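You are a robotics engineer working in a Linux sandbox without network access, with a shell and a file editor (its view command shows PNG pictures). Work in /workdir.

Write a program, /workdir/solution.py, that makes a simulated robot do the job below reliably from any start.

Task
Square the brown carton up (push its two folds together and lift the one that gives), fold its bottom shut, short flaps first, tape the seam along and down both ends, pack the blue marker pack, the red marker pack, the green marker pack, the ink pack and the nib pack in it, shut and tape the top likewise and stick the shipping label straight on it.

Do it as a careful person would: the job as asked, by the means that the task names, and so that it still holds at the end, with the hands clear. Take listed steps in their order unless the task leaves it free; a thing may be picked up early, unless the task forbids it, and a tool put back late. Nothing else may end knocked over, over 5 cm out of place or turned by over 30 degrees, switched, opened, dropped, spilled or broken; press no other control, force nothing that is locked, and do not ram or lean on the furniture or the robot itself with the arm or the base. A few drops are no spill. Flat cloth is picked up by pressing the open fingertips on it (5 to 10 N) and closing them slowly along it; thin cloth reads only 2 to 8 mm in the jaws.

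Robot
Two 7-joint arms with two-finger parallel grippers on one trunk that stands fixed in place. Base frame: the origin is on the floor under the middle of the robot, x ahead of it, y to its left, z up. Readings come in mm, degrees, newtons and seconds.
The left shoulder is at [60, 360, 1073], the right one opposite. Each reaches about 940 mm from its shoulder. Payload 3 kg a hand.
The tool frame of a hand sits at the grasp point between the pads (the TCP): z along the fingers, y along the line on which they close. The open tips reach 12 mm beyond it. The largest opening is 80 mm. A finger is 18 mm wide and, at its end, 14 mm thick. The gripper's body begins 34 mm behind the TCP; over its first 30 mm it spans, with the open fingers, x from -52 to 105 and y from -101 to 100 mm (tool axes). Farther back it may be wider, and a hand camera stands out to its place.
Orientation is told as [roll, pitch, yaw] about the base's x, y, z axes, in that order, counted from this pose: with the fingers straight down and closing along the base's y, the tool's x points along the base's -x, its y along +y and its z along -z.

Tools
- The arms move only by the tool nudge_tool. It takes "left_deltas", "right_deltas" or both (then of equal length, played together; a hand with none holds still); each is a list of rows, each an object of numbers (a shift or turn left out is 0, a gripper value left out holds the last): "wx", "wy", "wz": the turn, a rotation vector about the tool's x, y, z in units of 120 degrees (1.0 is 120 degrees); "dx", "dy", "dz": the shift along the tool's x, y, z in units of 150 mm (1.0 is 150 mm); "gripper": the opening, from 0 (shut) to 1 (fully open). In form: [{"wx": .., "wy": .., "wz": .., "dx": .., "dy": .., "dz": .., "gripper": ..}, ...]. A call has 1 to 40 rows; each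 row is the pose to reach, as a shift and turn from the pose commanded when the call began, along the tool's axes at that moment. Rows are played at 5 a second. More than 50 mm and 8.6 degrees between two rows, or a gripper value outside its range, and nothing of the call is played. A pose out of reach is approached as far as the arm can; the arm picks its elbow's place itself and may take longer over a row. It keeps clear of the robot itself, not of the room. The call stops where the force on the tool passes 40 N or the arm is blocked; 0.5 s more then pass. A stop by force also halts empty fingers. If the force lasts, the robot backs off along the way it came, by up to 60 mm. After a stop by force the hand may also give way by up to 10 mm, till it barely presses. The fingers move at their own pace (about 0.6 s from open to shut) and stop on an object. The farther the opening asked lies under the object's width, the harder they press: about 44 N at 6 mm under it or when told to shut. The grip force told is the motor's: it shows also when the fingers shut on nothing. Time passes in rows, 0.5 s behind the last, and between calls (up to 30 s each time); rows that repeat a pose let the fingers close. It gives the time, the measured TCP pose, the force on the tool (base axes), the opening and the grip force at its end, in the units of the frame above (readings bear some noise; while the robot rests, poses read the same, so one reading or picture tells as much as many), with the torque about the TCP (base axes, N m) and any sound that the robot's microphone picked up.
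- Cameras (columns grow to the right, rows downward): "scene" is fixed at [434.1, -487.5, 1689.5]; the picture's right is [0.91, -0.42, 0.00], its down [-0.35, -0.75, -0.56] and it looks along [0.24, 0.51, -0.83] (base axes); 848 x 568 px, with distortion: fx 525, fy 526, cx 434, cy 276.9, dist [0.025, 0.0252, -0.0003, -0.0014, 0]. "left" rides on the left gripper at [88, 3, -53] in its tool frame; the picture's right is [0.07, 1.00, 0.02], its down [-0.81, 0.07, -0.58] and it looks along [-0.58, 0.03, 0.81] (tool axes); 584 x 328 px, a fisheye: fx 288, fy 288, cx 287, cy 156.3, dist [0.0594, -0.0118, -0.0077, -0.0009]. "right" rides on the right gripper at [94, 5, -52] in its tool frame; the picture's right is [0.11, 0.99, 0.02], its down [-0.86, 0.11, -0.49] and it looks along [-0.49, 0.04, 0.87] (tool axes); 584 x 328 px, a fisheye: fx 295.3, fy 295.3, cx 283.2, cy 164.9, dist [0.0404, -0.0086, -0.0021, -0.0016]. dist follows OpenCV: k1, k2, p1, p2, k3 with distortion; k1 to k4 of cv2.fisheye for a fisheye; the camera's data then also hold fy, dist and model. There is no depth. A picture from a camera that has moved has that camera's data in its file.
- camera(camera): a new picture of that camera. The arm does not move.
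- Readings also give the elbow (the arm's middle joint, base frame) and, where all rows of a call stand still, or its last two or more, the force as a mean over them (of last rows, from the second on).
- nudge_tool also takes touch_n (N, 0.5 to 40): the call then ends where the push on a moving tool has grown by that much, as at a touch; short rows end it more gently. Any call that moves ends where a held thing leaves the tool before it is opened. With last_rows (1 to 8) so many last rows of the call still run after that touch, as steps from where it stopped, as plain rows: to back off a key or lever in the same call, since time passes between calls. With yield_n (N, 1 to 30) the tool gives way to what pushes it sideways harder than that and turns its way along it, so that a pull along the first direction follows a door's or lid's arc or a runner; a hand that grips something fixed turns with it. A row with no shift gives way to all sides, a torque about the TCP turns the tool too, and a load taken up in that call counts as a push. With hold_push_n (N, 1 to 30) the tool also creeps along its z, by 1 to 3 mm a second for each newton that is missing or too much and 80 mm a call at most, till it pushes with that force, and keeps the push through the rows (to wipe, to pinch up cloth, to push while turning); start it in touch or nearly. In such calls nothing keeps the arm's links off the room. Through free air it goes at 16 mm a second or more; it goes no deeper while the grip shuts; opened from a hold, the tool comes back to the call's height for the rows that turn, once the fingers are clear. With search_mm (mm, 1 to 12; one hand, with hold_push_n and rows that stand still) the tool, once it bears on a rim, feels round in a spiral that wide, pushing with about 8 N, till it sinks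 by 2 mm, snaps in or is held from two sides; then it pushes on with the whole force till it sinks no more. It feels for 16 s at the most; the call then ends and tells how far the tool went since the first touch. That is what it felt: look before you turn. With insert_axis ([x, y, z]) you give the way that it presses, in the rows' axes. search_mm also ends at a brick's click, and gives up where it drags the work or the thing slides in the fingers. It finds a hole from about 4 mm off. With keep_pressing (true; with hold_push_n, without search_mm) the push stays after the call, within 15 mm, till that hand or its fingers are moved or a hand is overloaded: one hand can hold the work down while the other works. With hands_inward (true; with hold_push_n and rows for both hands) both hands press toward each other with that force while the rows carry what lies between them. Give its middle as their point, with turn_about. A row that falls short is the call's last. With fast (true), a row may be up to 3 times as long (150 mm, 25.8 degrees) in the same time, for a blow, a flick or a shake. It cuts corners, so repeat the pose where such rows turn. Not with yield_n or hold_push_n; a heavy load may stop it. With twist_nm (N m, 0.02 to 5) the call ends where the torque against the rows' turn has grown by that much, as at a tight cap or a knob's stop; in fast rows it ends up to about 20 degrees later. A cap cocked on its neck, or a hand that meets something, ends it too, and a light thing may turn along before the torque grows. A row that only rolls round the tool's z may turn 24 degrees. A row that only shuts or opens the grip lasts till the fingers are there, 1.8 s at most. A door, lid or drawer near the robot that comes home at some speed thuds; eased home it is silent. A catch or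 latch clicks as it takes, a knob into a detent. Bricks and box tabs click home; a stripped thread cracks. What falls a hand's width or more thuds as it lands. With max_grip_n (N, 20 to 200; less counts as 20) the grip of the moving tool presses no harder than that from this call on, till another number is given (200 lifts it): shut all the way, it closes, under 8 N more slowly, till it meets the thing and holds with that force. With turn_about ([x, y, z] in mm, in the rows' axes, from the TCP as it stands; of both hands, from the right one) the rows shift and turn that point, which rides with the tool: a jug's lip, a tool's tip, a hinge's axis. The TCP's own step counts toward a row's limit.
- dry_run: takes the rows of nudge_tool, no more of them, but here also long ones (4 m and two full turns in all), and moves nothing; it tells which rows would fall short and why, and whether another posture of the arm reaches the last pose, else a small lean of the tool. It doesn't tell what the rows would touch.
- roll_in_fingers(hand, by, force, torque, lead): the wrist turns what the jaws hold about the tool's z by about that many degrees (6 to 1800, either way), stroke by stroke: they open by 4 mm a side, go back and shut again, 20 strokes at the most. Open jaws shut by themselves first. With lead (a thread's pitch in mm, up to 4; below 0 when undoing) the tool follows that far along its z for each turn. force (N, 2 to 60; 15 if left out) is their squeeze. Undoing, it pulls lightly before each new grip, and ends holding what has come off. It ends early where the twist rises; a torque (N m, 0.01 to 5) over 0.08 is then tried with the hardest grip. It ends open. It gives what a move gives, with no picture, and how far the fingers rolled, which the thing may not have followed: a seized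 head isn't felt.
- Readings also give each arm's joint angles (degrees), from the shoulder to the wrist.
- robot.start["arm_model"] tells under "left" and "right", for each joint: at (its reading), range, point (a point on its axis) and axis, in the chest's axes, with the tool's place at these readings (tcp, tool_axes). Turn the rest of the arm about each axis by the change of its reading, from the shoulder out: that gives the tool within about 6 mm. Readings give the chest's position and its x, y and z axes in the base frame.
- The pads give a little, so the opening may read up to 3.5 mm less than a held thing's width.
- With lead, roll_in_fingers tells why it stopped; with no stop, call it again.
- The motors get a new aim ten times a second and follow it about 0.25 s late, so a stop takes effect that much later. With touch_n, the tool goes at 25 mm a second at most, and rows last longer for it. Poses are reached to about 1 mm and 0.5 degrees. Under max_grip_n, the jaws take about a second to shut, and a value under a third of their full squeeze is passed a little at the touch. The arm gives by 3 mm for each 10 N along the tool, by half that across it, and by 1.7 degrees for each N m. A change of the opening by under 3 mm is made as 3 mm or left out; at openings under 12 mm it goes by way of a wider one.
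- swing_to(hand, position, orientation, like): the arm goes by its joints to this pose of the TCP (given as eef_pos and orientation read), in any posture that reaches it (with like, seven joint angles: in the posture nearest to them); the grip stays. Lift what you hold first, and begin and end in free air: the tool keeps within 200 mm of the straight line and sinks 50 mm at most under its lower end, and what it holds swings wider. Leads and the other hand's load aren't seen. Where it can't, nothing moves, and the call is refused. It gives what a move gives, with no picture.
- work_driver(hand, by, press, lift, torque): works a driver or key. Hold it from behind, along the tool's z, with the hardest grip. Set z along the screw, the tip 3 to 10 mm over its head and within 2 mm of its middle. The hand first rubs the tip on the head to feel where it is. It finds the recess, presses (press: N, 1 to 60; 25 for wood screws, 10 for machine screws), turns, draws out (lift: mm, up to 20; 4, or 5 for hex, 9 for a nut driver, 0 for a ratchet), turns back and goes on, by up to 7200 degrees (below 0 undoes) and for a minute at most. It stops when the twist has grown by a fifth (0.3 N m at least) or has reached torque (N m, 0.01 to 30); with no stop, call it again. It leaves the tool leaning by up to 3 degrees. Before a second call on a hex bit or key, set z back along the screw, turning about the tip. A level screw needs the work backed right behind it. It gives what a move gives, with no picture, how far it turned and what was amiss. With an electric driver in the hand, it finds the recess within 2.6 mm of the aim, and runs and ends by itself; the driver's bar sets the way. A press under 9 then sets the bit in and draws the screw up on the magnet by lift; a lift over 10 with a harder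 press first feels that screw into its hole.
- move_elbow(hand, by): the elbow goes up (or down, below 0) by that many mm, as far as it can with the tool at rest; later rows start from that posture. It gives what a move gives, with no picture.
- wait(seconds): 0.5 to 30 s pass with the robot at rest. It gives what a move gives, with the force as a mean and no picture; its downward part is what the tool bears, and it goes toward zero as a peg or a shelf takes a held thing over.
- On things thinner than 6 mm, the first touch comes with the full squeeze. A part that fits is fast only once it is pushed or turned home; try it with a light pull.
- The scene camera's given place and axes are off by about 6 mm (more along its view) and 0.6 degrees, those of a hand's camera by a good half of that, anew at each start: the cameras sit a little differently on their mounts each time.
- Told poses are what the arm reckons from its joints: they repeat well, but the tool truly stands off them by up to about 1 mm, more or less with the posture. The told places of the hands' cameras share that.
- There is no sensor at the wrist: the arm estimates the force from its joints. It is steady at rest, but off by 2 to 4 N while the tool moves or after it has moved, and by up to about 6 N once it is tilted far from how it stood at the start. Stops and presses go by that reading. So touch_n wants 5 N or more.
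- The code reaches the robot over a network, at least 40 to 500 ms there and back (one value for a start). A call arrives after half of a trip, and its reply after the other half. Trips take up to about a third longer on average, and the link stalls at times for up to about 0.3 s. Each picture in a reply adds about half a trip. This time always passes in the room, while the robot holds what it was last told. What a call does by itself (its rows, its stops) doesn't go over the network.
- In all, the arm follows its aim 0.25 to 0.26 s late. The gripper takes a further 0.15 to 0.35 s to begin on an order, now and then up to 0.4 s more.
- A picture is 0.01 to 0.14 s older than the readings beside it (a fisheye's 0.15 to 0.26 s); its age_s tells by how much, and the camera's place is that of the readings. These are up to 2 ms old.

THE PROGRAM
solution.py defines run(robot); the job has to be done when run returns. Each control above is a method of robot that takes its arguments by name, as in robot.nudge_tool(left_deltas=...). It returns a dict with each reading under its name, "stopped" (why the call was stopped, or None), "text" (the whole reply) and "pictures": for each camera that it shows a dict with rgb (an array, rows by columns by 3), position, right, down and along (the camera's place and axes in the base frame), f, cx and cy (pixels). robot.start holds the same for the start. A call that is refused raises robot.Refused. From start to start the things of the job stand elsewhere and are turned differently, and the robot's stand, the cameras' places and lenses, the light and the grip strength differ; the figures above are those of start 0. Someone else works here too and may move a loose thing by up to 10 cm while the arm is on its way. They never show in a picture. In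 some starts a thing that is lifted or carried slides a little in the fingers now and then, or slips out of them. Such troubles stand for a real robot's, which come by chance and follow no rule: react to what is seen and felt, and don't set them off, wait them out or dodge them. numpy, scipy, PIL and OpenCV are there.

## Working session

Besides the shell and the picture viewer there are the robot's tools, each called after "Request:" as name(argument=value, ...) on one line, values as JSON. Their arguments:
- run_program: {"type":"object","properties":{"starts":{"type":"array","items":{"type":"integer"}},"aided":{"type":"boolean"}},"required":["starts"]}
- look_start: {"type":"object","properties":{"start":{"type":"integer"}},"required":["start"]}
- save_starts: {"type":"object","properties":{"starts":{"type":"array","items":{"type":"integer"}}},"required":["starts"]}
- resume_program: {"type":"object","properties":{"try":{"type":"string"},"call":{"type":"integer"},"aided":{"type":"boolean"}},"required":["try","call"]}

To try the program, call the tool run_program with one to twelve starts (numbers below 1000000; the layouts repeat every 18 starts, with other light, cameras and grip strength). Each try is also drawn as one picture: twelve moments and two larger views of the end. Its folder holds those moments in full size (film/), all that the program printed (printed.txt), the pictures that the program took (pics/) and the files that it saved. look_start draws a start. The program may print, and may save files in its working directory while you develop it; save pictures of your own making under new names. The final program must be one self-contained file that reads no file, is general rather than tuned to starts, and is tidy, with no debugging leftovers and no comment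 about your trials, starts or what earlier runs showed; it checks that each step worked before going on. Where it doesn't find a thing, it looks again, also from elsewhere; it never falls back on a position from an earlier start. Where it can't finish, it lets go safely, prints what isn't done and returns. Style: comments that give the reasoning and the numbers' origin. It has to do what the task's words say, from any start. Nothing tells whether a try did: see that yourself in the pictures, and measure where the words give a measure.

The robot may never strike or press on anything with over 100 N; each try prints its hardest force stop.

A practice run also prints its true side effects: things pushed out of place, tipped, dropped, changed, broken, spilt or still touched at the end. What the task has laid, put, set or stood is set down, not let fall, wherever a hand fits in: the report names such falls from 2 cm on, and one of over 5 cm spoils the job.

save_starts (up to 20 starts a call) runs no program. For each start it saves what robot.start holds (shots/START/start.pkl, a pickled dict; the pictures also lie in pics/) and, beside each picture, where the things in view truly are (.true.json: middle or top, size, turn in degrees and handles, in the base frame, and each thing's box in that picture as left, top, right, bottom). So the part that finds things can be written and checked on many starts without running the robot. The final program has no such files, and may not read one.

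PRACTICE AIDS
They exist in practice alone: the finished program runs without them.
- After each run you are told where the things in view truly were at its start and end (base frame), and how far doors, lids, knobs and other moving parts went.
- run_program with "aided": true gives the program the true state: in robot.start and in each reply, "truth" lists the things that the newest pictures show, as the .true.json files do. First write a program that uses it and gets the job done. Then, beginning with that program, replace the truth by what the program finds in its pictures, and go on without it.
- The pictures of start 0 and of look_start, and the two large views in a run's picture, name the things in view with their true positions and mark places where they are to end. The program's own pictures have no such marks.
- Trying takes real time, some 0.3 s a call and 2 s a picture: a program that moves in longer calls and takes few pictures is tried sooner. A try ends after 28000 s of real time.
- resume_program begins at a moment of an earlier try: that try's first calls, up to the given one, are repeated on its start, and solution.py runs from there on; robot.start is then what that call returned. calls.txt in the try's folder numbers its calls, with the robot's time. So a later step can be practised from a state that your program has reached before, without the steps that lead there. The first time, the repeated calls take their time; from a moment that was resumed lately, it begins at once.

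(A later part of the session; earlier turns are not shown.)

```bash
cd /workdir && sed -n 450,530p dev/src/50_job.py; cat dev/src/10_geometry.py dev/src/15_models.py dev/src/20_arms.py
```

```text
            wrist = 160 - abs(wrap(yaw(end) - outward - ELBOW_UP[6]))
            grips = shifting_grips(self.size(name), outward + 180 - yaw(end)) if shifting else packing_poses(name, self.scale)[:1]
            for grip, play in itertools.product(grips, (6, 4, 3, 2, 1)):
                roll = np.arcsin(abs(grip[2, 1]))  # rolled jaws see the pack wider
                pose, gap = end @ grip, (self.size(name)[1] + 24 * np.sin(roll)) / np.cos(roll) + 2 * play
                room = min(play, clearance(hand_points(pose, gap), hindrances), spare_reach('left', pose) - 4, wrist)
                options.append((room + wrist / 400, pose, gap))
        return max(options, key=lambda option: option[0])

    def find_packs(self):
        names = [name for name in PACKS if name in self.where]
        middle = np.mean([place(self.where[name]) for name in names], axis=0)
        views = [view for heading in (-90, -20) for view in self.look({'left': (rz(heading) @ ry(10) @ DOWN, middle * (0.92, 1, 1), 360)})]
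        self.where.update({name: self.locate(views, name) for name in names})

    def pick(self, name, shifting=False):
        _, grip, gap = self.best_grip(name, self.where[name], shifting)
        self.travel({'left': (grip @ at(z=-110), 80)}, settle=3)
        self.confirm('left', name)
        print('grip', _, gap, turn_of(inv(self.where[name]) @ grip @ DOWN))
        self.arms.move({'left': (grip @ at(z=-35), gap)}, step=20, settle=1)
        self.arms.move({'left': grip}, step=5, touch_n=10)
        if abs(self.arms.grip('left', 0, max_grip_n=20) - self.size(name)[1]) > 8 + 10 * shifting:
            raise Setback(f'the fingers missed the {name}')
        self.arms.move({'left': at(z=60) @ grip}, step=12)
        return grip

    def shift_pack(self, name, keep_free):
        """Sets a pack down at the nearest place where the hand can take it as packing needs."""
        start, rim = self.where[name], surface(brick(*self.size(name)))
        hindrances = self.hindrances(name) + keep_free
        grip = packing_poses(name, self.scale)[0]
        grip = max((start @ grip, start @ rz(180) @ grip), key=lambda pose: pose[1, 0])

        def merit(shift):
            points = apply(shift @ start, rim)
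            room = min(clearance(points, hindrances) - 14, self.on_table(points) - 10, spare_reach('left', shift @ grip) - 15,
                       clearance(hand_points(shift @ grip, 70), hindrances))
            return min(room, 12) - 0.01 * norm(place(shift))

        shift = max((at(x, y) for x in range(-360, 121, 20) for y in range(-160, 161, 20) if place(start)[1] + y < 520), key=merit)
        print('shift', name, place(shift), merit(shift))
        grip = self.pick(name, shifting=True)
        self.arms.move({'left': at(z=60) @ shift @ grip}, step=20)
        self.arms.move({'left': shift @ grip}, step=10, settle=1)
        self.arms.grip('left', self.arms.gap('left') + 12)
        self.where[name] = shift @ start

    def pack(self, name):
        for attempt in range(4):
            self.find_packs()
            if attempt == 3 or self.best_grip(name, self.where[name])[0] > 2.5:
                break
            if self.best_grip(name, self.where[name], True)[0] > 2.5:
                self.shift_pack(name, [])
            else:
                others = [other for other in PACKS if other in self.where and other != name] or [name]
                self.shift_pack(max(others, key=lambda other: min(self.best_grip(other, self.where[other], True)[0],
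                                                                  self.best_grip(name, self.where[name], True, other)[0])),
                                [(self.where[name], brick(*self.size(name) + (0, 160, 0)))])
        self.pick(name)
        berth = self.box @ packing_poses(name, self.scale)[1]
        self.travel({'left': (at(z=130) @ berth, None)}, hang=40)
        self.arms.move({'left': at(z=25) @ berth}, step=10)
        self.arms.move({'left': at(z=12) @ berth}, step=4)
        self.arms.move({'left': berth}, step=4, settle=1)
        self.arms.grip('left', self.size(name)[1] + 4, max_grip_n=200)
        self.arms.move({'left': at(z=40) @ berth}, step=6)
        del self.where[name]
        self.find_box()


def run(robot):
    job = Job(robot)
    for name, step in job.steps():
        step()
"""Squares a flat carton up, shuts and tapes its bottom, packs it, shuts, tapes and labels its top.

Lengths are in mm, angles in degrees, forces in N. A pose is a 4 x 4 matrix, so that
`box @ at(0, 0, 50) @ DOWN` reads: 50 mm over the box's foot, fingers straight down.
"""
import itertools

import cv2
import numpy as np
from scipy.optimize import least_squares, minimize
from scipy.spatial.transform import Rotation


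# ------------------------------------------------------------------------------------ geometry

def at(x=0.0, y=0.0, z=0.0):
    pose = np.eye(4)
    pose[:3, 3] = x, y, z
    return pose


def turned(vector):
    pose = np.eye(4)
    pose[:3, :3] = cv2.Rodrigues(np.radians(np.array(vector, float)))[0]
    return pose


def rx(angle):
    return turned((angle, 0, 0))


def ry(angle):
    return turned((0, angle, 0))


def rz(angle):
    return turned((0, 0, angle))


def sin(angle):
    return np.sin(np.radians(angle))


def cos(angle):
    return np.cos(np.radians(angle))


def wrap(angle, period=360):
    return (angle + period / 2) % period - period / 2


def bearing(vector):
    return np.degrees(np.arctan2(vector[1], vector[0]))


def place(pose):
    return pose[:3, 3]


def yaw(pose):
    return bearing(pose[:, 0])


def turn_of(pose):
    return Rotation.from_matrix(pose[:3, :3]).as_rotvec(degrees=True)


def apply(pose, points):
    return np.asarray(points, float) @ pose[:3, :3].T + pose[:3, 3]


def placed(pose, parts):
    return [apply(pose, part) for part in parts]


def slid(pose, x, y, heading):
    """The pose shifted over the table and turned on the spot."""
    return at(x, y) @ at(*place(pose)) @ rz(heading) @ at(*-place(pose)) @ pose


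def blend(a, b, share):
    """The pose that lies this share of the straight way, and of the shortest turn, from a to b."""
    return at(*(place(b) - place(a)) * share) @ a @ turned(turn_of(inv(a) @ b) * share)


def block(xs, ys, zs):
    """All combinations of the given coordinates: with two of each, the corners of a block."""
    return np.array(list(itertools.product(xs, ys, zs)), float)


inv, norm = np.linalg.inv, np.linalg.norm
DOWN = ry(180)  # fingers down, closing along y, the hand's camera toward -x
DOWNWARD = np.array([0.0, 0.0, -1.0])
SIDE = {'left': 1, 'right': -1}


class Setback(Exception):
    """A step did not go as planned."""


# ------------------------------------------------------------------------- sizes of the things

# The erected carton. Its frame stands on the table under its middle; x runs along the seam.
HALF_L, HALF_W, CARD, FLAP = 112.0, 77.0, 3.5, 74.0  # half length and width to the card's middle
TUBE = 251.0                                          # from flap tips to flap tips
FOLD = 185.0                                          # the flat carton, middle to either fold

# The tape gun as it lies on its side: x toward its nose, z up, origin under its middle.
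HUB = np.array([(38.5 + 36 * cos(a), 10.5 + 36 * sin(a), 54) for a in range(0, 360, 15)])
HANDLE = block((-154, -30), (-29, -5), (15, 43))
GUN = [block((-14, 91), (-42, 63), (0, 58)), block((91, 154), (-63, -10), (0, 55)), block((-154, -14), (-29, -5), (0, 43))]
GUN_ROOM = block((-130, 20), (-118, 84), (0, 300))  # what the palm sweeps as it takes the gun up

# The label's frame lies in its middle; its end toward -x sticks out of the feeder.
LABEL = block((-57, 57), (-38, 38), (0,))
FEEDER = block((-33, 87), (-60, 60), (-75, 0))

# Each pack's colour and nominal size; the true size, some percent off, is measured.
PACKS = {'blue marker pack': ('blue', (150, 53, 22)), 'red marker pack': ('red', (150, 53, 22)),
         'green marker pack': ('green', (150, 53, 22)), 'ink pack': ('yellow', (76, 43, 41)),
         'nib pack': ('white', (76, 43, 41))}


def brick(length, width, height):
    return block((-length / 2, length / 2), (-width / 2, width / 2), (0, height))


# The flat carton, its bottom flaps toward -x: the walls, the back flaps on top and the front flaps below.
FLAT = [block((-50.5, 50.5), (-FOLD, FOLD), (2, 8)), block((-TUBE / 2, TUBE / 2), (2.5 - FOLD, 35), (8, 11)),
        block((-TUBE / 2, TUBE / 2), (0, FOLD - 2.5), (CARD,)), block((-122, 122), (0, FOLD - 2.5), (9,))]


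def lying_tube(angle):
    """The carton on its front wall, its side walls raised by this angle. Origin under that wall."""
    return np.vstack([block((-TUBE / 2, TUBE / 2), np.array((-113.5, 113.5)) - k * 2 * HALF_W * cos(angle),
                            (k * (2 * HALF_W * sin(angle) + CARD),)) for k in (0, 1)])


def standing_box(hinge, longs, shorts, skew=0.0):
    """The standing carton up to the long flaps' hinges, and its upper flaps. Their angles count
    inward from upright and are given for the -y and +y, and for the -x and +x flap."""
    leaf = lambda half: block((-half, half), (-CARD / 2, CARD / 2), (0, FLAP))
    parts = [brick(2 * HALF_L + CARD, 2 * HALF_W + CARD, hinge - 2)]
    parts += [apply(at(0, s * HALF_W, hinge) @ rx(s * angle), leaf(107.5)) for s, angle in zip((-1, 1), longs)]
    parts += [apply(at(s * HALF_L, 0, hinge - CARD) @ ry(-s * angle) @ rz(90), leaf(72.5)) for s, angle in zip((-1, 1), shorts)]
    return [part + part[:, 1:2] * (sin(skew), cos(skew) - 1, 0) for part in parts]


# Height of the long flaps' hinges: upside down on its open top flaps, and upright on its shut bottom.
HINGE_BOTTOM, HINGE_TOP = 177.0, 106.0


# ---------------------------------------------------------------------------------------- arms

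SHOULDER = {hand: np.array([60, 360 * side, 1073]) for hand, side in SIDE.items()}
ELBOW_UP = [20, 30, 0, 100, 0, 60, -45]  # joint angles; the last is the middle of its range


class Arms:
    """Turns poses in the base frame into the rows of nudge_tool, and keeps the latest readings."""

    def __init__(self, robot):
        self.robot = robot
        self.reply = robot.start
        self.aim = {hand: self.pose(hand) for hand in SIDE}
        self.heard = ''
        self.model, self.first = robot.start['arm_model'], dict(self.aim)

    def pose(self, hand):
        roll, pitch, heading = self.reply[hand + '_orientation']
        return at(*self.reply[hand + '_eef_pos']) @ rz(heading) @ ry(pitch) @ rx(roll) @ DOWN

    def gap(self, hand):
        return self.reply[hand + '_finger_gap']

    def force(self, hand):
        return np.array(self.reply[hand + '_wrist_force'], float)

    def lag(self, hand):
        """How far the hand is held off its aim. The arm is a spring, so this tells of contact
        without the drift of the force reading."""
        return place(self.pose(hand)) - place(self.aim[hand])

    def move(self, ways, step=40, turn=8, settle=0, **options):
        """ways: for each hand a stop or a list of stops; a stop is a pose, or (pose, opening).
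        Both hands pass their n-th stops together. step and turn are the most a row may take."""
        ways = {hand: way if isinstance(way, list) else [way] for hand, way in ways.items()}
        rows, last = [], {hand: self.aim[hand] for hand in ways}
        for n in range(max(map(len, ways.values()))):
            stops = {hand: way[min(n, len(way) - 1)] for hand, way in ways.items()}
            stops = {hand: s if isinstance(s, tuple) else (s, None) for hand, s in stops.items()}
            legs = [inv(last[hand]) @ pose for hand, (pose, _) in stops.items()]
            count = 1 + int(max(max(norm(place(leg)) / step, norm(turn_of(leg)) / turn) for leg in legs))
            rows += [{hand: (blend(last[hand], pose, (k + 1) / count), gap) for hand, (pose, gap) in stops.items()}
                     for k in range(count)]
            last = {hand: pose for hand, (pose, _) in stops.items()}
        rows += rows[-1:] * settle
        for first in range(0, len(rows), 40):
            self._play(rows[first:first + 40], options)

    def _play(self, rows, options):
        deltas = {hand + '_deltas': [self._delta(hand, *row[hand]) for row in rows] for hand in rows[0]}
        self._note(self.robot.nudge_tool(**deltas, **options), {hand: pose for hand, (pose, _) in rows[-1].items()})

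    def tool(self, hand, joints):
        """The hand's pose at these joint angles."""
        model, pose = self.model[hand], at()
        for point, axis, change in zip(model['point'], model['axis'], np.subtract(joints, model['at'])):
            point = np.add(point, self.reply['chest position'])
            pose = pose @ at(*point) @ turned(np.multiply(axis, change)) @ at(*-point)
        return pose @ self.first[hand]

    def posture(self, hand, pose):
        """Joint angles for this pose, with the elbow up and all joints well off their stops."""
        low, high = np.transpose(self.model[hand]['range'])

        def faults(joints):
            miss = inv(pose) @ self.tool(hand, joints)
            return np.r_[place(miss), 4 * turn_of(miss), (joints - ELBOW_UP) * (1, 1, 2, 0.5, 1, 1, 0.3) / 100,
                         2 * ((2 * joints - low - high) / (high - low)) ** 8]

        seeds = [ELBOW_UP[:4] + [twist, 60, roll] for twist, roll in ((0, -150), (0, 60), (80, -45), (-80, -45))]
        return min((least_squares(faults, seed, ftol=1e-3, max_nfev=40) for seed in seeds), key=lambda found: found.cost).x

    def swing(self, hand, pose, joints):
        """Goes by the joints, which a straight move may leave twisted. Tells whether there was a way."""
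        angles = Rotation.from_matrix((pose @ DOWN)[:3, :3]).as_euler('xyz', degrees=True)
        try:
            reply = self.robot.swing_to(hand=hand, position=place(pose).tolist(), orientation=angles.tolist(), like=joints.tolist())
        except self.robot.Refused:
            return False
        self._note(reply, {hand: pose})
        return True

    def _note(self, reply, goals):
        self.reply, text = reply, reply['text']
        self.heard += ' '.join(line for line in text.splitlines() if line.startswith('heard'))
        why = reply['stopped'] or ('out of reach' if 'out of reach' in text else None)
        for hand, pose in goals.items():
            self.aim[hand] = self.pose(hand) if why else pose
        if why:
            raise Setback(f'the arm stopped ({why})')

    def _delta(self, hand, pose, gap):
        leg = inv(self.aim[hand]) @ pose
        delta = dict(zip(('dx', 'dy', 'dz', 'wx', 'wy', 'wz'), np.r_[place(leg) / 150, turn_of(leg) / 120].tolist()))
        if gap is not None:
            delta['gripper'] = float(np.clip(gap / 80, 0, 1))
        return delta

    def grip(self, hand, gap, **options):
        self.move({hand: (self.aim[hand], gap)}, settle=3, **options)
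        return self.gap(hand)

    def held_off(self, hand, direction):
        return -self.lag(hand) @ direction

    def press(self, hand, direction, depth, most):
        """Goes on until something holds the hand this far off its aim (about 2 N for each mm)."""
        gone = 0
        while (missing := depth - self.held_off(hand, direction)) > 0.7:
            if gone > most:
                raise Setback('found nothing to press on')
            self.move({hand: at(*direction * missing) @ self.aim[hand]}, step=4, settle=2)
            gone += missing


def spare_reach(hand, pose):
    """How much farther the arm could stretch. By the arm model the wrist lies 207 mm behind the
    TCP and 88 mm to one side, and gets no farther than 719 mm from the shoulder."""
    x, y, z = apply(inv(pose), SHOULDER[hand])
    return 719 - np.hypot(np.hypot(x, y) - 88, z + 207)


def hand_points(pose, gap):
    """Points on the fingers, the palm, the box beside it, the camera and the flange."""
    fingers = [block((-9, 0, 9), (s * gap / 2, s * (gap / 2 + thick)), (z,))
               for s in (1, -1) for z, thick in ((12, 14), (-7, 17), (-22, 26))]
    return apply(pose, np.vstack(fingers + [
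        block((-20, 20), range(-100, 101, 20), (-34, -95)), block((-52,), (-16, 16), (-44,)),
        block((75, 110), (-12, 12), (-48, -82)), block((-45, 0, 45), (-45, 0, 45), (-110, -160))]))


def clearance(points, obstacles):
    """The least distance of the points from the obstacles (pose, corners of a block); below 0 inside."""
    least = np.inf
    for pose, corners in obstacles:
        local = apply(inv(pose), points)
        out = np.maximum(corners.min(0) - local, local - corners.max(0))
        least = min(least, (norm(np.maximum(out, 0), axis=1) + np.minimum(out.max(1), 0)).min())
    return least


def surface(corners):
    """Points at most 20 mm apart on the edges of a block."""
    low, high = corners.min(0), corners.max(0)
    points = block(*(np.linspace(a, b, 2 + int((b - a) / 20)) for a, b in zip(low, high)))
    return points[((points == low) | (points == high)).sum(1) > 1]
```

```bash
cd /workdir && cat dev/src/30_vision.py dev/src/40_poses.py
```

```text
# -------------------------------------------------------------------------------------- vision

# Middle and half width of the hue, and the saturation of an edge pixel that is half table.
HUES = {'brown': (29, 16, 0.27), 'red': (0, 18, 0.42), 'green': (138, 35, 0.27),
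        'blue': (219, 30, 0.33), 'yellow': (50, 13, 0.5)}


def camera_pose(picture):
    pose = at(*picture['position'])
    axes = np.column_stack([picture[key] for key in ('right', 'down', 'along')])
    pose[:3, :3] = Rotation.from_matrix(axes).as_matrix()
    return pose


def ramp(value, width):
    return np.clip(0.5 + value / width, 0, 1).astype(np.float32)


def filled(shape, outlines):
    """A mask with the convex hull of each set of picture points filled in."""
    mask = np.zeros(shape, np.uint8)
    for points in outlines:
        cv2.fillConvexPoly(mask, cv2.convexHull(np.round(points * 16).astype(np.int32)), 1, shift=4)
    return mask


def sheet(xs, ys, z):
    """A level grid of points, x along its columns and y along its rows."""
    return np.dstack(np.broadcast_arrays(*np.meshgrid(xs, ys), float(z)))


class View:
    """One picture of a hand's fisheye camera."""

    def __init__(self, hand, picture, tool, gap):
        self.hand, self.rgb, self.pose = hand, picture['rgb'].astype(np.float32), camera_pose(picture)
        self.lens = np.array([[picture['f'], 0, picture['cx']], [0, picture['fy'], picture['cy']], [0, 0, 1]])
        self.dist = np.array(picture['dist'], float)
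        fingers = [np.vstack([block((-12, 12), (s * (gap / 2 - 5), s * (gap / 2 + 20)), (16,)),
                              block((-16, 16), (s * (gap / 2 - 5), s * (gap / 2 + 40)), (-25,))]) for s in (1, -1)]
        self.clear = 1 - filled(self.rgb.shape[:2], [self.pixels(apply(tool, f)) for f in fingers]).astype(np.float32)

    def pixels(self, points):
        x, y, z = np.moveaxis(apply(inv(self.pose), points), -1, 0)
        off = np.hypot(x, y) + 1e-9
        angle = np.arctan2(off, z)
        scale = angle * np.polyval(np.r_[self.dist[::-1], 1], np.minimum(angle, 1.3) ** 2) / off
        return np.stack([x * scale, y * scale], -1) * np.diag(self.lens)[:2] + self.lens[:2, 2]

    def sample(self, layer, points):
        return cv2.remap(layer, self.pixels(points).astype(np.float32), None, cv2.INTER_LINEAR)

    def balance(self, table):
        """Scales the colours so that the grey table top reads 1: that takes out light and colour cast."""
        ground = sheet(range(540, 950, 10), range(-550, 550, 10), table)
        seen = self.sample(self.rgb, ground)[self.sample(self.clear, ground) > 0.99]
        grey = seen[seen[:, 0] < 1.25 * seen[:, 2]]
        self.rgb = self.rgb / np.median(grey if len(grey) > 50 else self.rgb.reshape(-1, 3), axis=0)

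    def evidence(self, colour):
        """+1 where the picture has this colour, -1 where it has not, 0 behind the hand's own fingers."""
        hue, saturation, value = cv2.split(cv2.cvtColor(cv2.GaussianBlur(self.rgb, (0, 0), 0.6), cv2.COLOR_RGB2HSV))
        if colour == 'white':
            brightest = np.maximum(cv2.dilate(value, None, iterations=25), 2)
            mask = ramp(value / brightest - 0.76, 0.4) * ramp(0.28 - saturation, 0.1)
        else:
            middle, width, least = HUES[colour]
            glare = np.maximum(value, 1) if colour != 'brown' else 1  # on glossy things it adds white
            mask = ramp(saturation * glare - least, 0.25) * ramp(width - abs(wrap(hue - middle)), 6)
        if colour != 'brown':  # all other patches are convex, so what print and glare take out is filled in
            outlines = cv2.findContours((mask > 0.6).astype(np.uint8), cv2.RETR_EXTERNAL, cv2.CHAIN_APPROX_SIMPLE)[0]
            mask = np.maximum(mask, filled(mask.shape, outlines))
        return (2 * mask - 1) * self.clear


def from_above(views, colour, points):
    """The mean evidence of the views at these points."""
    seen = sum(view.sample(view.clear, points) for view in views)
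    return sum(view.sample(view.evidence(colour), points) for view in views) / np.maximum(seen, 1)


def showing(views, colour, pose, corners):
    """The mean evidence on the top of a block."""
    low, high = corners.min(0), corners.max(0)
    return from_above(views, colour, apply(pose, sheet(*np.linspace(low, high, 30).T[:2], high[2]))).mean()


def search(views, colour, parts, floor, xs, ys, yaws):
    """Slides the thing's plan over the views. The best pose has the colour inside and none around."""
    cell = 3
    xs, ys = np.arange(*xs, cell), np.arange(*ys, cell)
    plan = from_above(views, colour, sheet(xs, ys, floor + np.vstack(parts)[:, 2].mean()))
    half = int(norm(np.vstack(parts)[:, :2], axis=1).max() / cell) + 8
    found = []
    for angle in yaws:
        inside = filled((2 * half + 1,) * 2, [apply(rz(angle), part)[:, :2] / cell + half for part in parts])
        around = cv2.dilate(inside, None, iterations=7) - cv2.dilate(inside, None, iterations=2)
        match = cv2.filter2D(plan, -1, inside / inside.sum() - around / around.sum())
        _, best, _, (column, row) = cv2.minMaxLoc(match)
        found.append((best, xs[column], ys[row], angle))
    return max(found)[1:]


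def fit(views, colour, shape, guess, spread):
    """Varies shape's arguments until its outline covers the most of the colour and the least else.
    shape gives convex parts in the base frame; spread is the first step of each argument.
    Returns the arguments and the mean evidence within the outline (1 is a full match)."""
    points = np.vstack(shape(*guess))
    middle = (points.min(0) + points.max(0)) / 2
    reach = norm(points - middle, axis=1).max() + 4 * max(spread)
    crops = []
    for view in views:  # redrawn as by a pinhole camera aimed at the thing, so straight edges stay straight
        ray = middle - place(view.pose)
        camera = at(*place(view.pose)) @ rz(bearing(ray)) @ ry(np.degrees(np.arccos(ray[2] / norm(ray)))) @ rz(20)
        half = int(500 * min(reach / norm(ray), 0.8))
        grid = np.arange(-half, half + 1)
        crop = view.sample(view.evidence(colour), apply(camera, sheet(grid, grid, 500)))
        if crop.any():
            crops.append((inv(camera), half, crop))

    def covered(steps):
        parts = shape(*guess + steps * spread)
        for to_camera, half, crop in crops:
            outlines = [500 * p[:, :2] / p[:, 2:] + half for p in (apply(to_camera, part) for part in parts)]
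            yield crop[filled(crop.shape, outlines).view(bool)]

    steps = np.zeros(len(guess))
    for size in (1, -0.5, 0.2):
        simplex = np.vstack([steps, steps + size * np.eye(len(steps))])
        steps = minimize(lambda s: -sum(float(c.sum()) for c in covered(s)), steps, method='Nelder-Mead',
                         options={'initial_simplex': simplex, 'xatol': abs(size) / 12, 'fatol': np.inf}).x
    inside = np.concatenate([[0], *covered(steps)])
    return guess + steps * spread, inside.sum() / max(np.count_nonzero(inside), 200)


def mount_errors(views, height):
    """The cameras sit a few mm off their told places. Rays to the same detail from several views
    have to meet; this gives the shift and turn of each camera that makes them do so."""
    ground = sheet(range(450, 1100), range(-600, 600), height)
    sift, details = cv2.SIFT_create(600, contrastThreshold=0.012, enable_precise_upscale=True), []
    for view in views:  # in plans of the table the details stand the same way up in all views
        grey = np.clip(110 * np.sqrt(view.sample(view.rgb, ground).mean(2)), 0, 255).astype(np.uint8)
        usable = cv2.erode((view.sample(view.clear, ground) > 0.99).astype(np.uint8), None, iterations=12)
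        spots = {spot.pt: cv2.KeyPoint(*spot.pt, spot.size, 0, 0, spot.octave) for spot in sift.detect(grey, usable)}
        spots, looks = sift.compute(grey, [spot for spot in spots.values() if spot.size < 14])
        details.append((np.array([(*spot.pt, 0) for spot in spots]).reshape(-1, 3) + ground[0, 0], looks))
    pairs = []
    for (i, (here, a)), (j, (there, b)) in itertools.combinations(enumerate(details), 2):
        if len(here) and len(there):
            near = (norm(here[:, None] - there, axis=2) < 70).astype(np.uint8)
            pairs += [(i, j, *here[m[0].queryIdx], *there[m[0].trainIdx]) for m in cv2.BFMatcher().knnMatch(a, b, 2, near)
                      if len(m) == 2 and m[0].distance < min(0.75 * m[1].distance, 260)]
    if len(pairs) < 60:
        raise Setback('too few details to check the cameras by')
    pairs = np.array(pairs)

    def errors(x):
        return {hand: at(*x[6 * n:6 * n + 3] * 3) @ turned(x[6 * n + 3:6 * n + 6] * 0.35) for n, hand in enumerate(SIDE)}

    def misses(x, limit):
        error = errors(x)
        change = np.array([view.pose @ error[view.hand] @ inv(view.pose) for view in views])
        eyes, rays = np.array([place(view.pose) for view in views]), []
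        for index, points in ((pairs[:, 0].astype(int), pairs[:, 2:5]), (pairs[:, 1].astype(int), pairs[:, 5:])):
            rays += [np.einsum('nij,nj->ni', change[index, :3, :3], p) + change[index, :3, 3] for p in (eyes[index], points)]
        across = np.cross(rays[1] - rays[0], rays[3] - rays[2])
        miss = np.sum((rays[2] - rays[0]) * across, 1) / norm(across, axis=1)
        # False pairs count no more than limit. x is in units of the told error and is itself kept small.
        return np.r_[miss / np.hypot(1, miss / limit), 0.7 * x]

    x = np.zeros(12)
    for limit in (4, 1.5, 0.7):
        x = least_squares(misses, x, args=(limit,)).x
    return errors(x)


def near_edge(views, table):
    """The table's near edge, as a pose with x pointing onto the table: the sharpest long step from
    the lighter floor to the dark top."""
    found = []
    for angle in range(-14, 15):
        ground = apply(at(500, 0, 0) @ rz(angle), sheet(range(-120, 120, 2), range(-400, 400, 8), table))
        steps = []
        for view in views:
            light = np.log(view.sample(view.rgb[..., 2], ground) + 0.1)
            light[view.sample(view.clear, ground) < 0.99] = np.nan
            steps.append(np.clip(light[:, :-3] - light[:, 3:], -0.15, 0.15))
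        profile = np.nansum(steps, axis=(0, 1))
        found.append((profile.max(), angle, 2 * profile.argmax() - 117))
    _, angle, x = max(found)
    return at(500, 0, table) @ rz(angle) @ at(x)


def bare_places(views, lid):
    """Counts the places along the seam and 50 mm down both ends that look no different from the card
    beside them. Tape is more orange, or paler where it glares. lid lies in the middle of the top."""
    end = HALF_L + CARD / 2
    places = [lid @ at(along) for along in np.linspace(-102, 102, 12)]
    places += [lid @ at(s * end, 0, -down) @ ry(s * 90) for s in (1, -1) for down in (12, 30, 48)]
    patches = [sheet(range(-4, 5), np.r_[-far:-near, near:far], 0) for near, far in ((7, 16), (32, 42))]

    def taped(view, spot):
        inside, beside = (view.sample(view.rgb, apply(spot, patch)).mean((0, 1)) + 0.05 for patch in patches)
        in_sight = apply(inv(spot), place(view.pose))[2] > 0 and all(view.sample(view.clear, apply(spot, p)).all() for p in patches)
        return in_sight and norm(np.log(inside / beside)) > 0.15

    return sum(not any(taped(view, spot) for view in views) for spot in places)


class Eyes:
    def __init__(self, robot, arms):
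        self.robot, self.arms = robot, arms
        self.mount = {hand: inv(arms.pose(hand)) @ camera_pose(robot.start['pictures'][hand]) for hand in SIDE}
        self.error = {hand: at() for hand in SIDE}

    def viewpoint(self, hand, attitude, target, distance):
        """The hand's pose, turned as given, from which its camera looks at target."""
        return at(*target - apply(attitude @ self.mount[hand], (0, 0, distance))) @ attitude

    def shoot(self, hand, table):
        view = View(hand, self.robot.camera(camera=hand)['pictures'][hand], self.arms.pose(hand), self.arms.gap(hand))
        view.pose = view.pose @ self.error[hand]
        view.balance(table)
        return view


# ------------------------------------------------------------- hand poses, in each thing's frame

def squaring_poses(angle, squeeze, sink=0.0):
    """Both hands at the flat carton's folds, the right fold lifted till the walls stand at angle.

    Only the pads have friction, so the right hand is open and lifts with the pad of its outer
    finger. The left one is shut and leans out of the rising wall's way; the carton is walked to
    the right meanwhile, which keeps that hand's camera over the ground that the flat carton had.
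    """
    walk = np.interp(angle, (20, 50, 85), (0, 45, 125))
    lean = np.interp(angle, (35, 85), (7, 33))
    left = at(0, FOLD - squeeze / 2 - walk, 1.3 + 18 * sin(lean)) @ rx(-lean) @ rz(-90) @ DOWN @ at(9, 0, -12)
    fold = (150 - FOLD - 150 * cos(angle) - CARD * sin(angle) + squeeze / 2 - walk, 2.3 + 150 * sin(angle) - sink)
    return {'left': left, 'right': at(0, *fold) @ rx(5) @ DOWN @ at(0, 40, -12)}


def lying_pinch(angle):
    """Level fingers 26 mm over the lying carton's upper bottom flap."""
    return at(26 - TUBE / 2, -2 * HALF_W * cos(angle), 2 * HALF_W * sin(angle) + CARD / 2) @ ry(-90) @ rz(90) @ DOWN


def top_pinch(hinge, angle):
    """The same hold on the back flap of the standing carton."""
    return at(0, HALF_W, hinge) @ rx(angle) @ at(z=FLAP - 26) @ rz(180) @ DOWN


END_PINCH = at(HALF_L, 0, HINGE_TOP - CARD + FLAP - 26) @ rz(90) @ DOWN  # likewise on a short top flap


def clasp(side, gap):
    """Level fingertips on a long wall, this far off it; they stand 36 mm apart to pass on a turn."""
    return at(-65, side * (HALF_W + CARD / 2 + 12 + gap), 150) @ ry(-45) @ rx(-90 * side) @ rz(90 * side) @ DOWN


def fold_out_stroke(side, angle):
    """Shut fingers inside a long top flap that is bent this far out. The far hand ends leaning
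    toward the robot, for reach."""
    lean = np.interp(angle, (0, 110), (8, -10) if side == 1 else (25, 10))
    tip = apply(at(0, side * HALF_W, HINGE_TOP - 2) @ rx(-side * angle), (0, -10 * side, 55))
    return at(*tip) @ rx(-side * lean) @ rz(-90 * side) @ DOWN @ at(z=-9)


def side_pinch(hinge, side, angle, back=0.0):
    """Fingers along the hinge, on the near end of a long flap. Rolling the hand folds the flap
    without a sideways push, which would slide the light carton away."""
    lean = np.interp(angle, (-45, 0), (95, 78)) if side == 1 else 78  # saves reach at the far flap
    return at(-100 - back, side * HALF_W, hinge) @ rx(side * angle) @ at(z=62) @ ry(-lean) @ rz(180) @ DOWN


def short_flap_stroke(hinge, end):
    """Shut fingers come from outside and carry a short flap to about 115 degrees; it springs back
    to half of that. Each stage: tip inward and up from the hinge, and the outward lean that keeps
    the two palms apart. 30 mm off the seam, a long flap passes between palm and camera."""
    stages = [(-40, 110, 5), (-36, 56, 5), (-14, 54, 12), (12, 47, 28), (32, 34, 40), (42, 18, 44), (42, 6, 44), (40, -3, 44)]
    return [at(end * (HALF_L - inward), -30, hinge - CARD + up) @ ry(end * lean) @ rz(90) @ DOWN @ at(z=-12)
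            for inward, up, lean in stages]


def hold_shorts(hinge, tilt=0.0, out=54.0, up=1.0):
    """The open hand on both short flaps. Tilted, its far finger is down and the near one still up."""
    return at(out, -40, hinge - CARD + up) @ ry(tilt) @ rz(90) @ DOWN @ at(0, 54, -12)


# The flaps' tips are farther apart than the fingers open, so the far finger takes its flap down first.
HOLD_SHORTS = [(25, 68, 50), (25, 56, 30), (25, 46, 8), (18, 46, 6), (10, 50, 4), (0, 54, 1)]


def press_long(hinge, side, angle):
    """Both tips of the open hand on a long flap, 58 mm from its hinge."""
    tip = apply(at(15, side * HALF_W, hinge) @ rx(side * angle), (0, side * CARD / 2, 58))
    return at(*tip) @ at(0, 5 * side) @ rz(90) @ DOWN @ at(z=-12)


def straddle(hinge, up):
    """A finger on each long flap at the near end, leaning out of the tape gun's way."""
    return at(-80, 0, hinge + up) @ ry(-25) @ DOWN


def hold_top(hinge):
    """Shut fingers on the back long flap, leaning out of the tape gun's way."""
    return at(20, 48, hinge + 14) @ rx(-20) @ DOWN


# The gun is taken at the front of its handle, near its weight; farther back it swivels in the fingers.
GUN_GRIP = at(-43, -17, 31) @ ry(-8) @ DOWN

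# It is then stood up on its nose, which the table bears, so that it hangs straight when it is lifted.
GUN_RISE = [at(145 - back, -50, up) @ ry(tilt) @ at(-145, 50) @ GUN_GRIP
            for tilt, back, up in [(tilt, 2.5 * tilt, tilt / 15) for tilt in range(0, 46, 5)] + [(55, 160, 100)]]


def roller(along, height, lean):
    """The hand that holds the gun nose down with the middle of its roller at this point of the seam."""
    return at(along, 0, height) @ ry(lean + 90) @ rx(90) @ at(-141.5, 50.5, -29) @ GUN_GRIP


# The palm is wider than the carton and stops on its rim, with the TCP this high over the table.
DEEPEST = HINGE_TOP + 4 - 34

# Blue and red lie side by side, green on blue, ink and nibs on red. For each pack: how far from its
# end it is held, the hand's place along the seam (camera and palm have to pass the short flaps), its
# side, its heading (11 degrees bring a marker pack's far end to the wall), and the packs below it.
BERTHS = {'blue marker pack': (12, 48, 1, -11, 0), 'red marker pack': (12, -48, -1, 169, 0),
          'green marker pack': (12, 50, 1, -11, 1), 'ink pack': (44, -50, -1, 169, 1), 'nib pack': (57, 7, -1, -11, 1)}


def packing_poses(name, scale):
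    """The hand on the pack as it lies, and in the carton. A marker pack is taken at a slant, so that
    its far end has come down when the upright hand is as deep as it gets."""
    inset, along, side, heading, below = BERTHS[name]
    length, width, height = np.array(PACKS[name][1]) * scale
    span = length - inset * scale
    above = DEEPEST - 2 * CARD - below * 22 * scale - height
    slant = np.degrees(np.arcsin(above / span)) if 'marker' in name else 0
    # 47 mm from the middle, the finger's thick root just clears the wall.
    return at(span - length / 2, 0, height) @ ry(slant) @ DOWN, at(along, side * (47 - width / 2), DEEPEST) @ rz(heading) @ DOWN


def shifting_grips(size, to_shoulder):
    """Holds anywhere along a pack, upright or leaning toward the shoulder for reach. The higher
    fingertip stays 10 mm under the pack's top."""
    length, width, height = size
    for lean, along in itertools.product((0, 7, 14, 20, 25, 30), (0, 0.17, -0.17, 0.34, -0.34)):
        roll, pitch = -lean * sin(to_shoulder), lean * cos(to_shoulder)
        yield at(along * length, 0, height - 10 + 12 * cos(lean) - abs(width / 2 * sin(roll))) @ rx(roll) @ ry(pitch) @ DOWN


# The left camera sees the top and the near end, the right one the top and the far end.
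TAPE_VIEWS = {'left': at(-170, 10, 105) @ ry(-12) @ DOWN, 'right': at(205, -105, 150) @ rz(105) @ rx(-15) @ ry(-12) @ DOWN}

# High on its own side, the last joint in the middle of its range.
REST = {hand: at(450, 400 * side, 1080) @ rz(-45 * side) @ DOWN for hand, side in SIDE.items()}
```

```bash
cd /workdir && cat dev/debug.py dev/build.py; cat dev/l.sh dev/g.sh dev/q.sh; ls dev; ls -d runs/* 2>/dev/null | tail -5; ls
```

```text
# ======================= DEV HARNESS (not in the final program) =======================
import builtins, pickle, base64, sys, time, traceback
np.set_printoptions(precision=1, suppress=True, linewidth=200)
_LOG = []
def print(*a):
    if not _LOG: _LOG.append(open('log.txt', 'w'))
    builtins.print(*a, file=_LOG[0], flush=True)
def _I(a): return str([int(round(float(v))) for v in a]).replace(' ', '')
def _F(a): return str([round(float(v), 1) for v in a]).replace(' ', '')
class Spy:
    def __init__(s, robot, n):
        s.r, s.n, s.start, s.Refused, s.truth, s.fresh = robot, n, robot.start, robot.Refused, {}, []
        s.trace = open('trace.txt', 'w'); s.shots = open('shots.pkl', 'wb'); s.job = None; s.step = ''
        s.note(robot.start)
    def note(s, rep):
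        tr = rep.get('truth')
        if tr:
            if isinstance(tr, dict): tr = tr.get('things', tr)
            if isinstance(tr, dict): tr = [x for v in tr.values() for x in (v['things'] if isinstance(v, dict) else v)]
            s.fresh = tr
            for x in tr: s.truth[x['name']] = x
    def carton(s):
        T = {x['name']: x for x in s.fresh}; o = ''
        c = T.get('brown carton')
        if c: o += f" c={_I(c['centre'])},{c['yaw']:.0f},{c['tilt']}"
        for n, x in sorted(T.items()):
            if 'now' in x and abs(x['now']) > 1.5 and not ('back wall' in n and 'brown carton left wall' in T):
                o += ' ' + ''.join(w[0] for w in n.split()[2:4]) + f"={x['now']:.0f}"
        return o
    def packs(s):
        o = ''; c = [x for x in s.fresh if x['name'] == 'brown carton inside']
        B = s.job.box
        for x in s.fresh:
            if x['name'].endswith(' pack'):
                p = apply(inv(B), x['centre'])
                if abs(p[0]) < 120 and abs(p[1]) < 90: o += f" {x['name'][0]}{_I(np.r_[p, wrap(x['yaw'] - yaw(B), 180), x.get('tilt', 0), x['foot_top_z'][1] - s.job.table])}"
        return o
    def __getattr__(s, name):
        def call(**kw):
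            f = sys._getframe(1); where = []
            while f:
                if isinstance(f.f_locals.get('self'), Job): where.append(f'{f.f_code.co_name}:{f.f_lineno}')
                f = f.f_back
            s.n += 1
            try: rep = getattr(s.r, name)(**kw); s.note(rep)
            except s.Refused as e:
                print('  REFUSED', s.n, name, where[:3], str(e)[:60]); s.n -= 1; raise
            line = f"{s.n} {'<'.join(where[:2])}"
            if name == 'camera':
                p = dict(rep['pictures'][kw['camera']]); p['png'] = cv2.imencode('.png', p.pop('rgb'))[1]
                pickle.dump(dict(n=s.n, step=s.step, where=where, hand=kw['camera'], pic=p, truth=s.fresh, gap=s.job.arms.gap(kw['camera']) if kw['camera'] in SIDE else 0), s.shots); s.shots.flush()
                line += ' cam ' + kw['camera']
            elif name == 'dry_run':
                line += ' dry ' + rep['text'][:200].replace('\n', '|')
            else:
                for h in SIDE:
                    F = rep[h + '_wrist_force']
                    if h + '_deltas' in kw:
                        d = kw[h + '_deltas'][-1]
                        aim = apply(s.job.arms.aim[h], np.array([d['dx'], d['dy'], d['dz']]) * 150)
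                        line += f" {h[0].upper()}{_I(aim - (0, 0, getattr(s.job, 'table', 0)))} e{_F(rep[h + '_eef_pos'] - aim)} F{_I(F)} g{rep[h + '_finger_gap']:.1f} T{_F(rep[h + '_torque'])} q{_I(rep[h + '_joint angles'])}"
                    elif name == 'swing_to' and kw['hand'] == h:
                        line += f" {h[0].upper()}{_I(np.array(kw['position']) - (0, 0, s.job.table))} swing e{_F(np.array(rep[h + '_eef_pos']) - kw['position'])} F{_I(F)} t{rep['t'] - s.job.arms.reply['t']:.1f} q{_I(rep[h + '_joint angles'])}"
                        if abs(np.array(rep[h + '_joint angles']) - kw['like']).max() > 40: print('  unlike', s.n, where[1], _I(rep[h + '_joint angles']), _I(kw['like']))
                    elif norm(F) > 7: line += f" {h[0]}F{_I(F)}"
                line += s.carton() if 'tap' not in s.step else s.carton()[:22]
                g = [x for x in s.fresh if x['name'] == 'red tape gun']
                if g and 18 < rep['right_finger_gap'] < 32 and 'tap' in s.step:
                    ro, pi, he = rep['right_orientation']; G = inv(at(*rep['right_eef_pos']) @ rz(he) @ ry(pi) @ rx(ro) @ DOWN @ inv(GUN_GRIP))
                    line += ' G' + _I(apply(G, g[0]['centre']) - (0, 0, 29)) + _I(apply(G, g[0]['handles'][0]) - (-94, -17, 29))
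                if 'packing' in s.step: line += s.packs()
                extra = [l for l in rep['text'].split('\n') if not l.startswith(('left_', 'right_', 'chest', 't:', 'left joints allow', 'right joints allow'))]
                if extra or rep['stopped']: line += f" !! {rep['stopped'] or ''} " + '|'.join(extra)[:260]
            builtins.print(line, file=s.trace, flush=True)
            return rep
        return call
def run(robot):
    global SPY
    n, first, state = RESUME if RESUME else (0, 0, None)
    SPY = Spy(robot, n)
    if state:
        job = Job.__new__(Job); d = pickle.loads(base64.b64decode(state))
        job.longs = job.shorts = (0, 0); job.__dict__.update(d['job']); job.arms = Arms.__new__(Arms); job.eyes = Eyes.__new__(Eyes)
        job.arms.__dict__.update(d['arms'], robot=SPY); job.eyes.__dict__.update(d['eyes'], robot=SPY, arms=job.arms)
    else:
        job = Job(SPY)
    SPY.job = job; t0 = time.time()
    strip = lambda o: {k: v for k, v in o.__dict__.items() if k not in ('robot', 'arms', 'eyes')}
    def save(i):
        a = strip(job.arms); a['reply'] = {k: v for k, v in a['reply'].items() if k not in ('pictures', 'truth')}
        pickle.dump((SPY.n, dict(job=strip(job), arms=a, eyes=strip(job.eyes))), open(f'state{i}.pkl', 'wb'))
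    try:
        for i, (name, step) in list(enumerate(job.steps()))[first:LAST]:
            save(i); SPY.step = name
            print(f'== {i} {name} call={SPY.n} t={job.arms.reply["t"]:.0f} real={time.time() - t0:.0f}' + SPY.carton())
            step()
            save(i + 1)
        print(f'== end call={SPY.n} t={job.arms.reply["t"]:.0f} real={time.time() - t0:.0f}' + SPY.carton())
        if 'extra' in globals(): extra(job)
    except Exception as e:
        print('FAILED', SPY.n, repr(e), '' if isinstance(e, Setback) else traceback.format_exc()[-900:])
_locate = Job.locate
def _truth_pose(name, near):
    key = {'flat carton': 'brown carton', 'tape gun': 'red tape gun', 'label': 'shipping label'}.get(name, name)
    if 'marker' in name: c = [x for x in SPY.fresh if x['name'] == 'marker pack']
    else: c = [SPY.truth[key]] if key in SPY.truth else []
    if not c: return None
    x = min(c, key=lambda x: norm(np.array(x['centre']) - place(near)))
    T = at(*x['centre'][:2], x['foot_top_z'][0]) @ rz(x['yaw'] + (90 if name in ('flat carton', 'label') else 0))
    return T @ at(0, -75) if name == 'flat carton' else T
def _loc(self, views, name, *a, **k):
    P = _locate(self, views, name, *a, **k); T = _truth_pose(name, P)
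    print(f'  {name}:', _I(np.r_[place(P)[:2], yaw(P)]), '' if T is None else 'err ' + _F(np.r_[place(P) - place(T), wrap(yaw(P) - yaw(T), 180)]))
    return P
Job.locate = _loc

def _truth_box(job):
    T = {x['name']: x for x in SPY.fresh}; c = T.get('brown carton')
    if not c: return ''
    e = -apply(inv(job.box), c['centre']); e[1] -= np.sign(e[1]) * HALF_W; e[2] += job.hinge - 52
    return 'err ' + _F(np.r_[e, wrap(yaw(job.box) - c['yaw'], 180)])
_find = Job.find_box
def _fb(self, *a, **k):
    old = self.box; r = _find(self, *a, **k)
    print('  box:', _I(np.r_[place(self.box)[:2], yaw(self.box)]), 'moved', _I(np.r_[place(inv(old) @ self.box)[:2], yaw(inv(old) @ self.box)]), _I(self.longs), _truth_box(self), SPY.carton().split(' ', 2)[-1].replace('=90', ''), SPY.packs())
    return r
Job.find_box = _fb
#!/usr/bin/env python3
"""build.py final | build.py [last=N] [from=RUN:STEP] [x=extra.py]"""
import sys, glob, pickle, base64, py_compile
o = dict(a.split('=') for a in sys.argv[1:] if '=' in a)
src = ''.join(open(f).read() for f in sorted(glob.glob('/workdir/dev/src/*.py')))
open('/workdir/dev/sol.py', 'w').write(src)
if 'final' not in sys.argv:
    res = None
    if 'from' in o:
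        r, i = o['from'].split(':'); d = glob.glob(f'/workdir/runs/{int(r):03d}_*')[0]
        n, st = pickle.load(open(f'{d}/state{i}.pkl', 'rb'))
        if 'model' not in st['arms']:
            import numpy as np
            s0 = pickle.load(open('/workdir/shots/6/start.pkl', 'rb')); st['arms']['model'] = s0['arm_model']; st['arms']['first'] = {}
            for h in ('left', 'right'):
                T = np.diag([-1., 1, -1, 1]); T[:3, 3] = s0[h + '_eef_pos']; st['arms']['first'][h] = T
        res = (n, int(i), base64.b64encode(pickle.dumps(st)).decode())
        print('resume', d.split('/')[-1], 'call', n)
    src += open('/workdir/dev/debug.py').read() + f"\nRESUME = {res!r}\nLAST = {o.get('last', 99)}\n"
    if 'x' in o: src += open('/workdir/dev/' + o['x']).read()
open('/workdir/solution.py', 'w').write(src)
py_compile.compile('/workdir/solution.py', doraise=True)
#!/bin/bash
# l.sh [n runs] [trace tail lines] [width]: logs of the last n runs
for d in $(ls -d /workdir/runs/* | sort -V | tail -${1:-1}); do echo "#### $(basename $d)"; cat $d/log.txt | cut -c1-${3:-260}
[ -n "$2" ] && grep -v ' cam ' $d/trace.txt | tail -$2 | sed -E "s/ (bb|fb|lb|rb|lw|rw|bw)=90//g; ${4:-s/ T\[[^]]*\]//g; s/ q\[[^]]*\]//g}" | cut -c1-${3:-260}; done; true
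#!/bin/bash
# g.sh pattern [run] [sed]: trace lines of the last run
d=$(ls -d /workdir/runs/${2:-}* | sort -V | tail -1)
grep -E "$1" $d/trace.txt | grep -vE 'swing e| cam ' | sed -E "s/ (bb|fb|lb|rb|lw|rw|bw)=90//g; s/<<lambda>:[0-9]*//; ${3:-s/ T\[[^]]*\]//g; s/ q\[[^]]*\]//g}" | cut -c1-${W:-230}
#!/bin/bash
# q.sh [n]: calls whose joints come within 12 deg of a limit
python3 - ${1:-1} <<'P'
import glob,re,sys
LO=[-164,-99,-164,20,-164,-33,-209];HI=[164,99,164,174,164,179,119]
for d in sorted(glob.glob('/workdir/runs/*'),key=lambda d:int(d.split('/')[-1].split('_')[0]))[-int(sys.argv[1]):]:
    seen={}
    for l in open(d+'/trace.txt'):
        for h,q in re.findall(r' ([LR])\[.*? q\[(.*?)\]',l):
            q=list(map(int,q.split(',')))
            if any(a<lo+12 or a>hi-12 for a,lo,hi in zip(q,LO,HI)) or abs(q[0])>80: seen[re.sub(r':\d+','',l.split()[1])+h]=f"{l.split()[0]}{q}".replace(' ','')
    print(d.split('/')[-1],'; '.join(f'{k} {v}' for k,v in seen.items()))
P
build.py
debug.py
exp1.py
exp2.py
exp3.py
exp4.py
exp5.py
g.sh
kin.py
l.sh
lay.py
lib.py
log.sh
mk.sh
mont.py
off.py
pics.py
q.sh
see.sh
sol.py
src
t1.py
t2.py
t3.py
t4.py
tools.py
unroll.py
x.py
runs/067_start42
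runs/068_start42
runs/069_start42
runs/070_start42
runs/071_start42
__pycache__
dev
pics
runs
shots
solution.py
start0
tmp
```

```bash
cd /workdir && ls runs/040* runs/071*; grep -ln "label" dev/exp*.py dev/x.py; cat runs/040*/log.txt | cut -c1-260 | head -50; cat dev/x.py | head -30
```

```text
runs/040_start4:
calls.txt
film
film.png
log.txt
pics
printed.txt
solution.py

runs/071_start42:
calls.txt
film
film.png
log.txt
pics
printed.txt
shots.pkl
solution.py
state22.pkl
state23.pkl
state24.pkl
state25.pkl
trace.txt
2 up e [0.5 1.4 0.7] F [-0.8  2.  -7.1] T [0.36, 0.0, -0.05] gap 22.1 | 89 890.0  
3 lift e [0.5 0.3 0.4] F [-0.1  1.3 -3.2] T [-0.05, -0.01, 0.24] gap 22.1 | 55 835.0  
4 nose e [-0.2 -0.1  0.8] F [-0.2  1.3 -2.3] T [-0.19, -0.02, 0.17] gap 22.1 | 45 740.0  
5 tilt e [-0.3 -0.1  0.1] F [-0.9 -0.1 -0.3] T [0.0, 0.24, 0.07] gap 22.1 | 0 740.0  
6 open e [-0.3 -0.1  0.1] F [-1.1  0.2  2.8] T [0.07, -0.11, 0.05] gap 60.1 | 0 740.0  
{'name': 'red tape gun', 'centre': [708.0, -316.0, 769.0], 'size': [307.0, 125.0, 58.0], 'yaw': 1.0, 'tilt': 0, 'foot_top_z': [740.0, 798.0], 'handles': [[615.0, -335.0, 769.0]]}
8 pre e [ 0.4 -0.4  0. ] F [1.2 0.8 2.1] [-0.6  0.   0.7] gap 40.0 [-69, 52, 55, 121, -164, 28, 30] [([764.0, -461.0, 815.0], -95.0, 0)] []
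9 in e [ 0.5 -0.1  0.6] F [-1.9  0.1  1. ] [-1.   0.7 -0.5] gap 40.0 [-62, 55, 52, 111, -160, 24, 27] [([764.0, -461.0, 815.0], -95.0, 0)] []
10 grip e [ 2.6 -0.3  5.6] F [ 1.5  0.1 12. ] [-0.2  0.1  1.2] gap 0.5 [-63, 55, 53, 111, -161, 25, 28] [([760.0, -461.0, 836.0], -94.0, 36)] []
12 up e [0.5 0.4 0.3] F [-0.7  2.3  0.5] [-0.3  0.2  1.2] gap 0.3 [-65, 41, 55, 113, -147, 16, 24] [([751.0, -460.0, 889.0], -94.0, 47)] []
13 over e [-0.6  0.1 -0.4] F [-0.7  1.4  1.6] [-4.9  1.3  2.9] gap 0.3 [-84, -8, 119, 129, -89, 24, 27] [([597.0, -17.0, 993.0], -90.0, 48)] []
15 1005 e [0.4 0.5 0. ] F [-1.3  0.8  2.8] [-4.7  1.   3.5] gap 0.3 [-84, -11, 119, 130, -93, 22, 33] [([588.0, -16.0, 968.0], -89.0, 47)] []
17 985 e [ 0.   0.1 -0.3] F [-0.7  0.2  1.3] [-4.8  1.1  3.5] gap 0.3 [-84, -14, 119, 130, -96, 20, 39] [([587.0, -17.0, 953.0], -89.0, 39)] []
19 965 e [0. 0. 0.] F [-0.2  1.5  2.5] [-4.3  1.   1.7] gap 0.3 [-86, -17, 121, 130, -99, 20, 44] [([588.0, -17.0, 943.0], -89.0, 26)] []
21 945 e [-0.2  0.  -0.1] F [1.2 1.5 0.1] [-4.2  0.9  1.7] gap 0.3 [-86, -20, 122, 130, -102, 19, 50] [([585.0, -17.0, 933.0], -89.0, 9)] []
23 937 e [-0.3 -0.1  0.6] F [-1.1  1.3  4.4] [-4.2  0.7  1.6] gap 0.3 [-86, -21, 123, 130, -103, 18, 52] [([585.0, -17.0, 930.0], -89.0, 0)] []
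25 open e [ 0.5 -0.2  3.7] F [ 0.2  0.7 12.7] [-4.5  1.3  1.5] gap 10.9 [-86, -21, 122, 130, -103, 18, 51] [([583.0, -17.0, 929.0], -89.0, 0)] []
27 back e [-0.2 -0.4 -0.2] F [1.8 1.5 1.7] [-4.   1.6  2. ] gap 12.2 [-81, -14, 122, 136, -102, 25, 49] [([571.0, -17.0, 919.0], -89.0, 0)] []

def extra(job):
    a = job.arms; a.reply = SPY.start; a.aim = {h: a.pose(h) for h in SIDE}
    B = a.aim['left'] @ inv(side_pinch(106, 1, -45))
    now = lambda: SPY.truth['brown carton back top flap']['now']
    def roll(s, e): a.move({'left': [B @ side_pinch(106, 1, t) for t in np.linspace(s, e, 2 + int(abs(e - s) / 7))]}, settle=1)
    cur = -45
    for goal, guess in ((10, -35), (40, -15), (70, 12), (-15, 10), (70, 20), (-35, 0), (70, 20), (78, 25)):
        roll(cur, goal); top = now(); roll(goal, guess); a.grip('left', 80); cur = now()
        print(goal, top, '->', cur, SPY.carton().replace('=90', ''))
        cur = max(cur, -45); roll(guess, cur); a.grip('left', 0)
```

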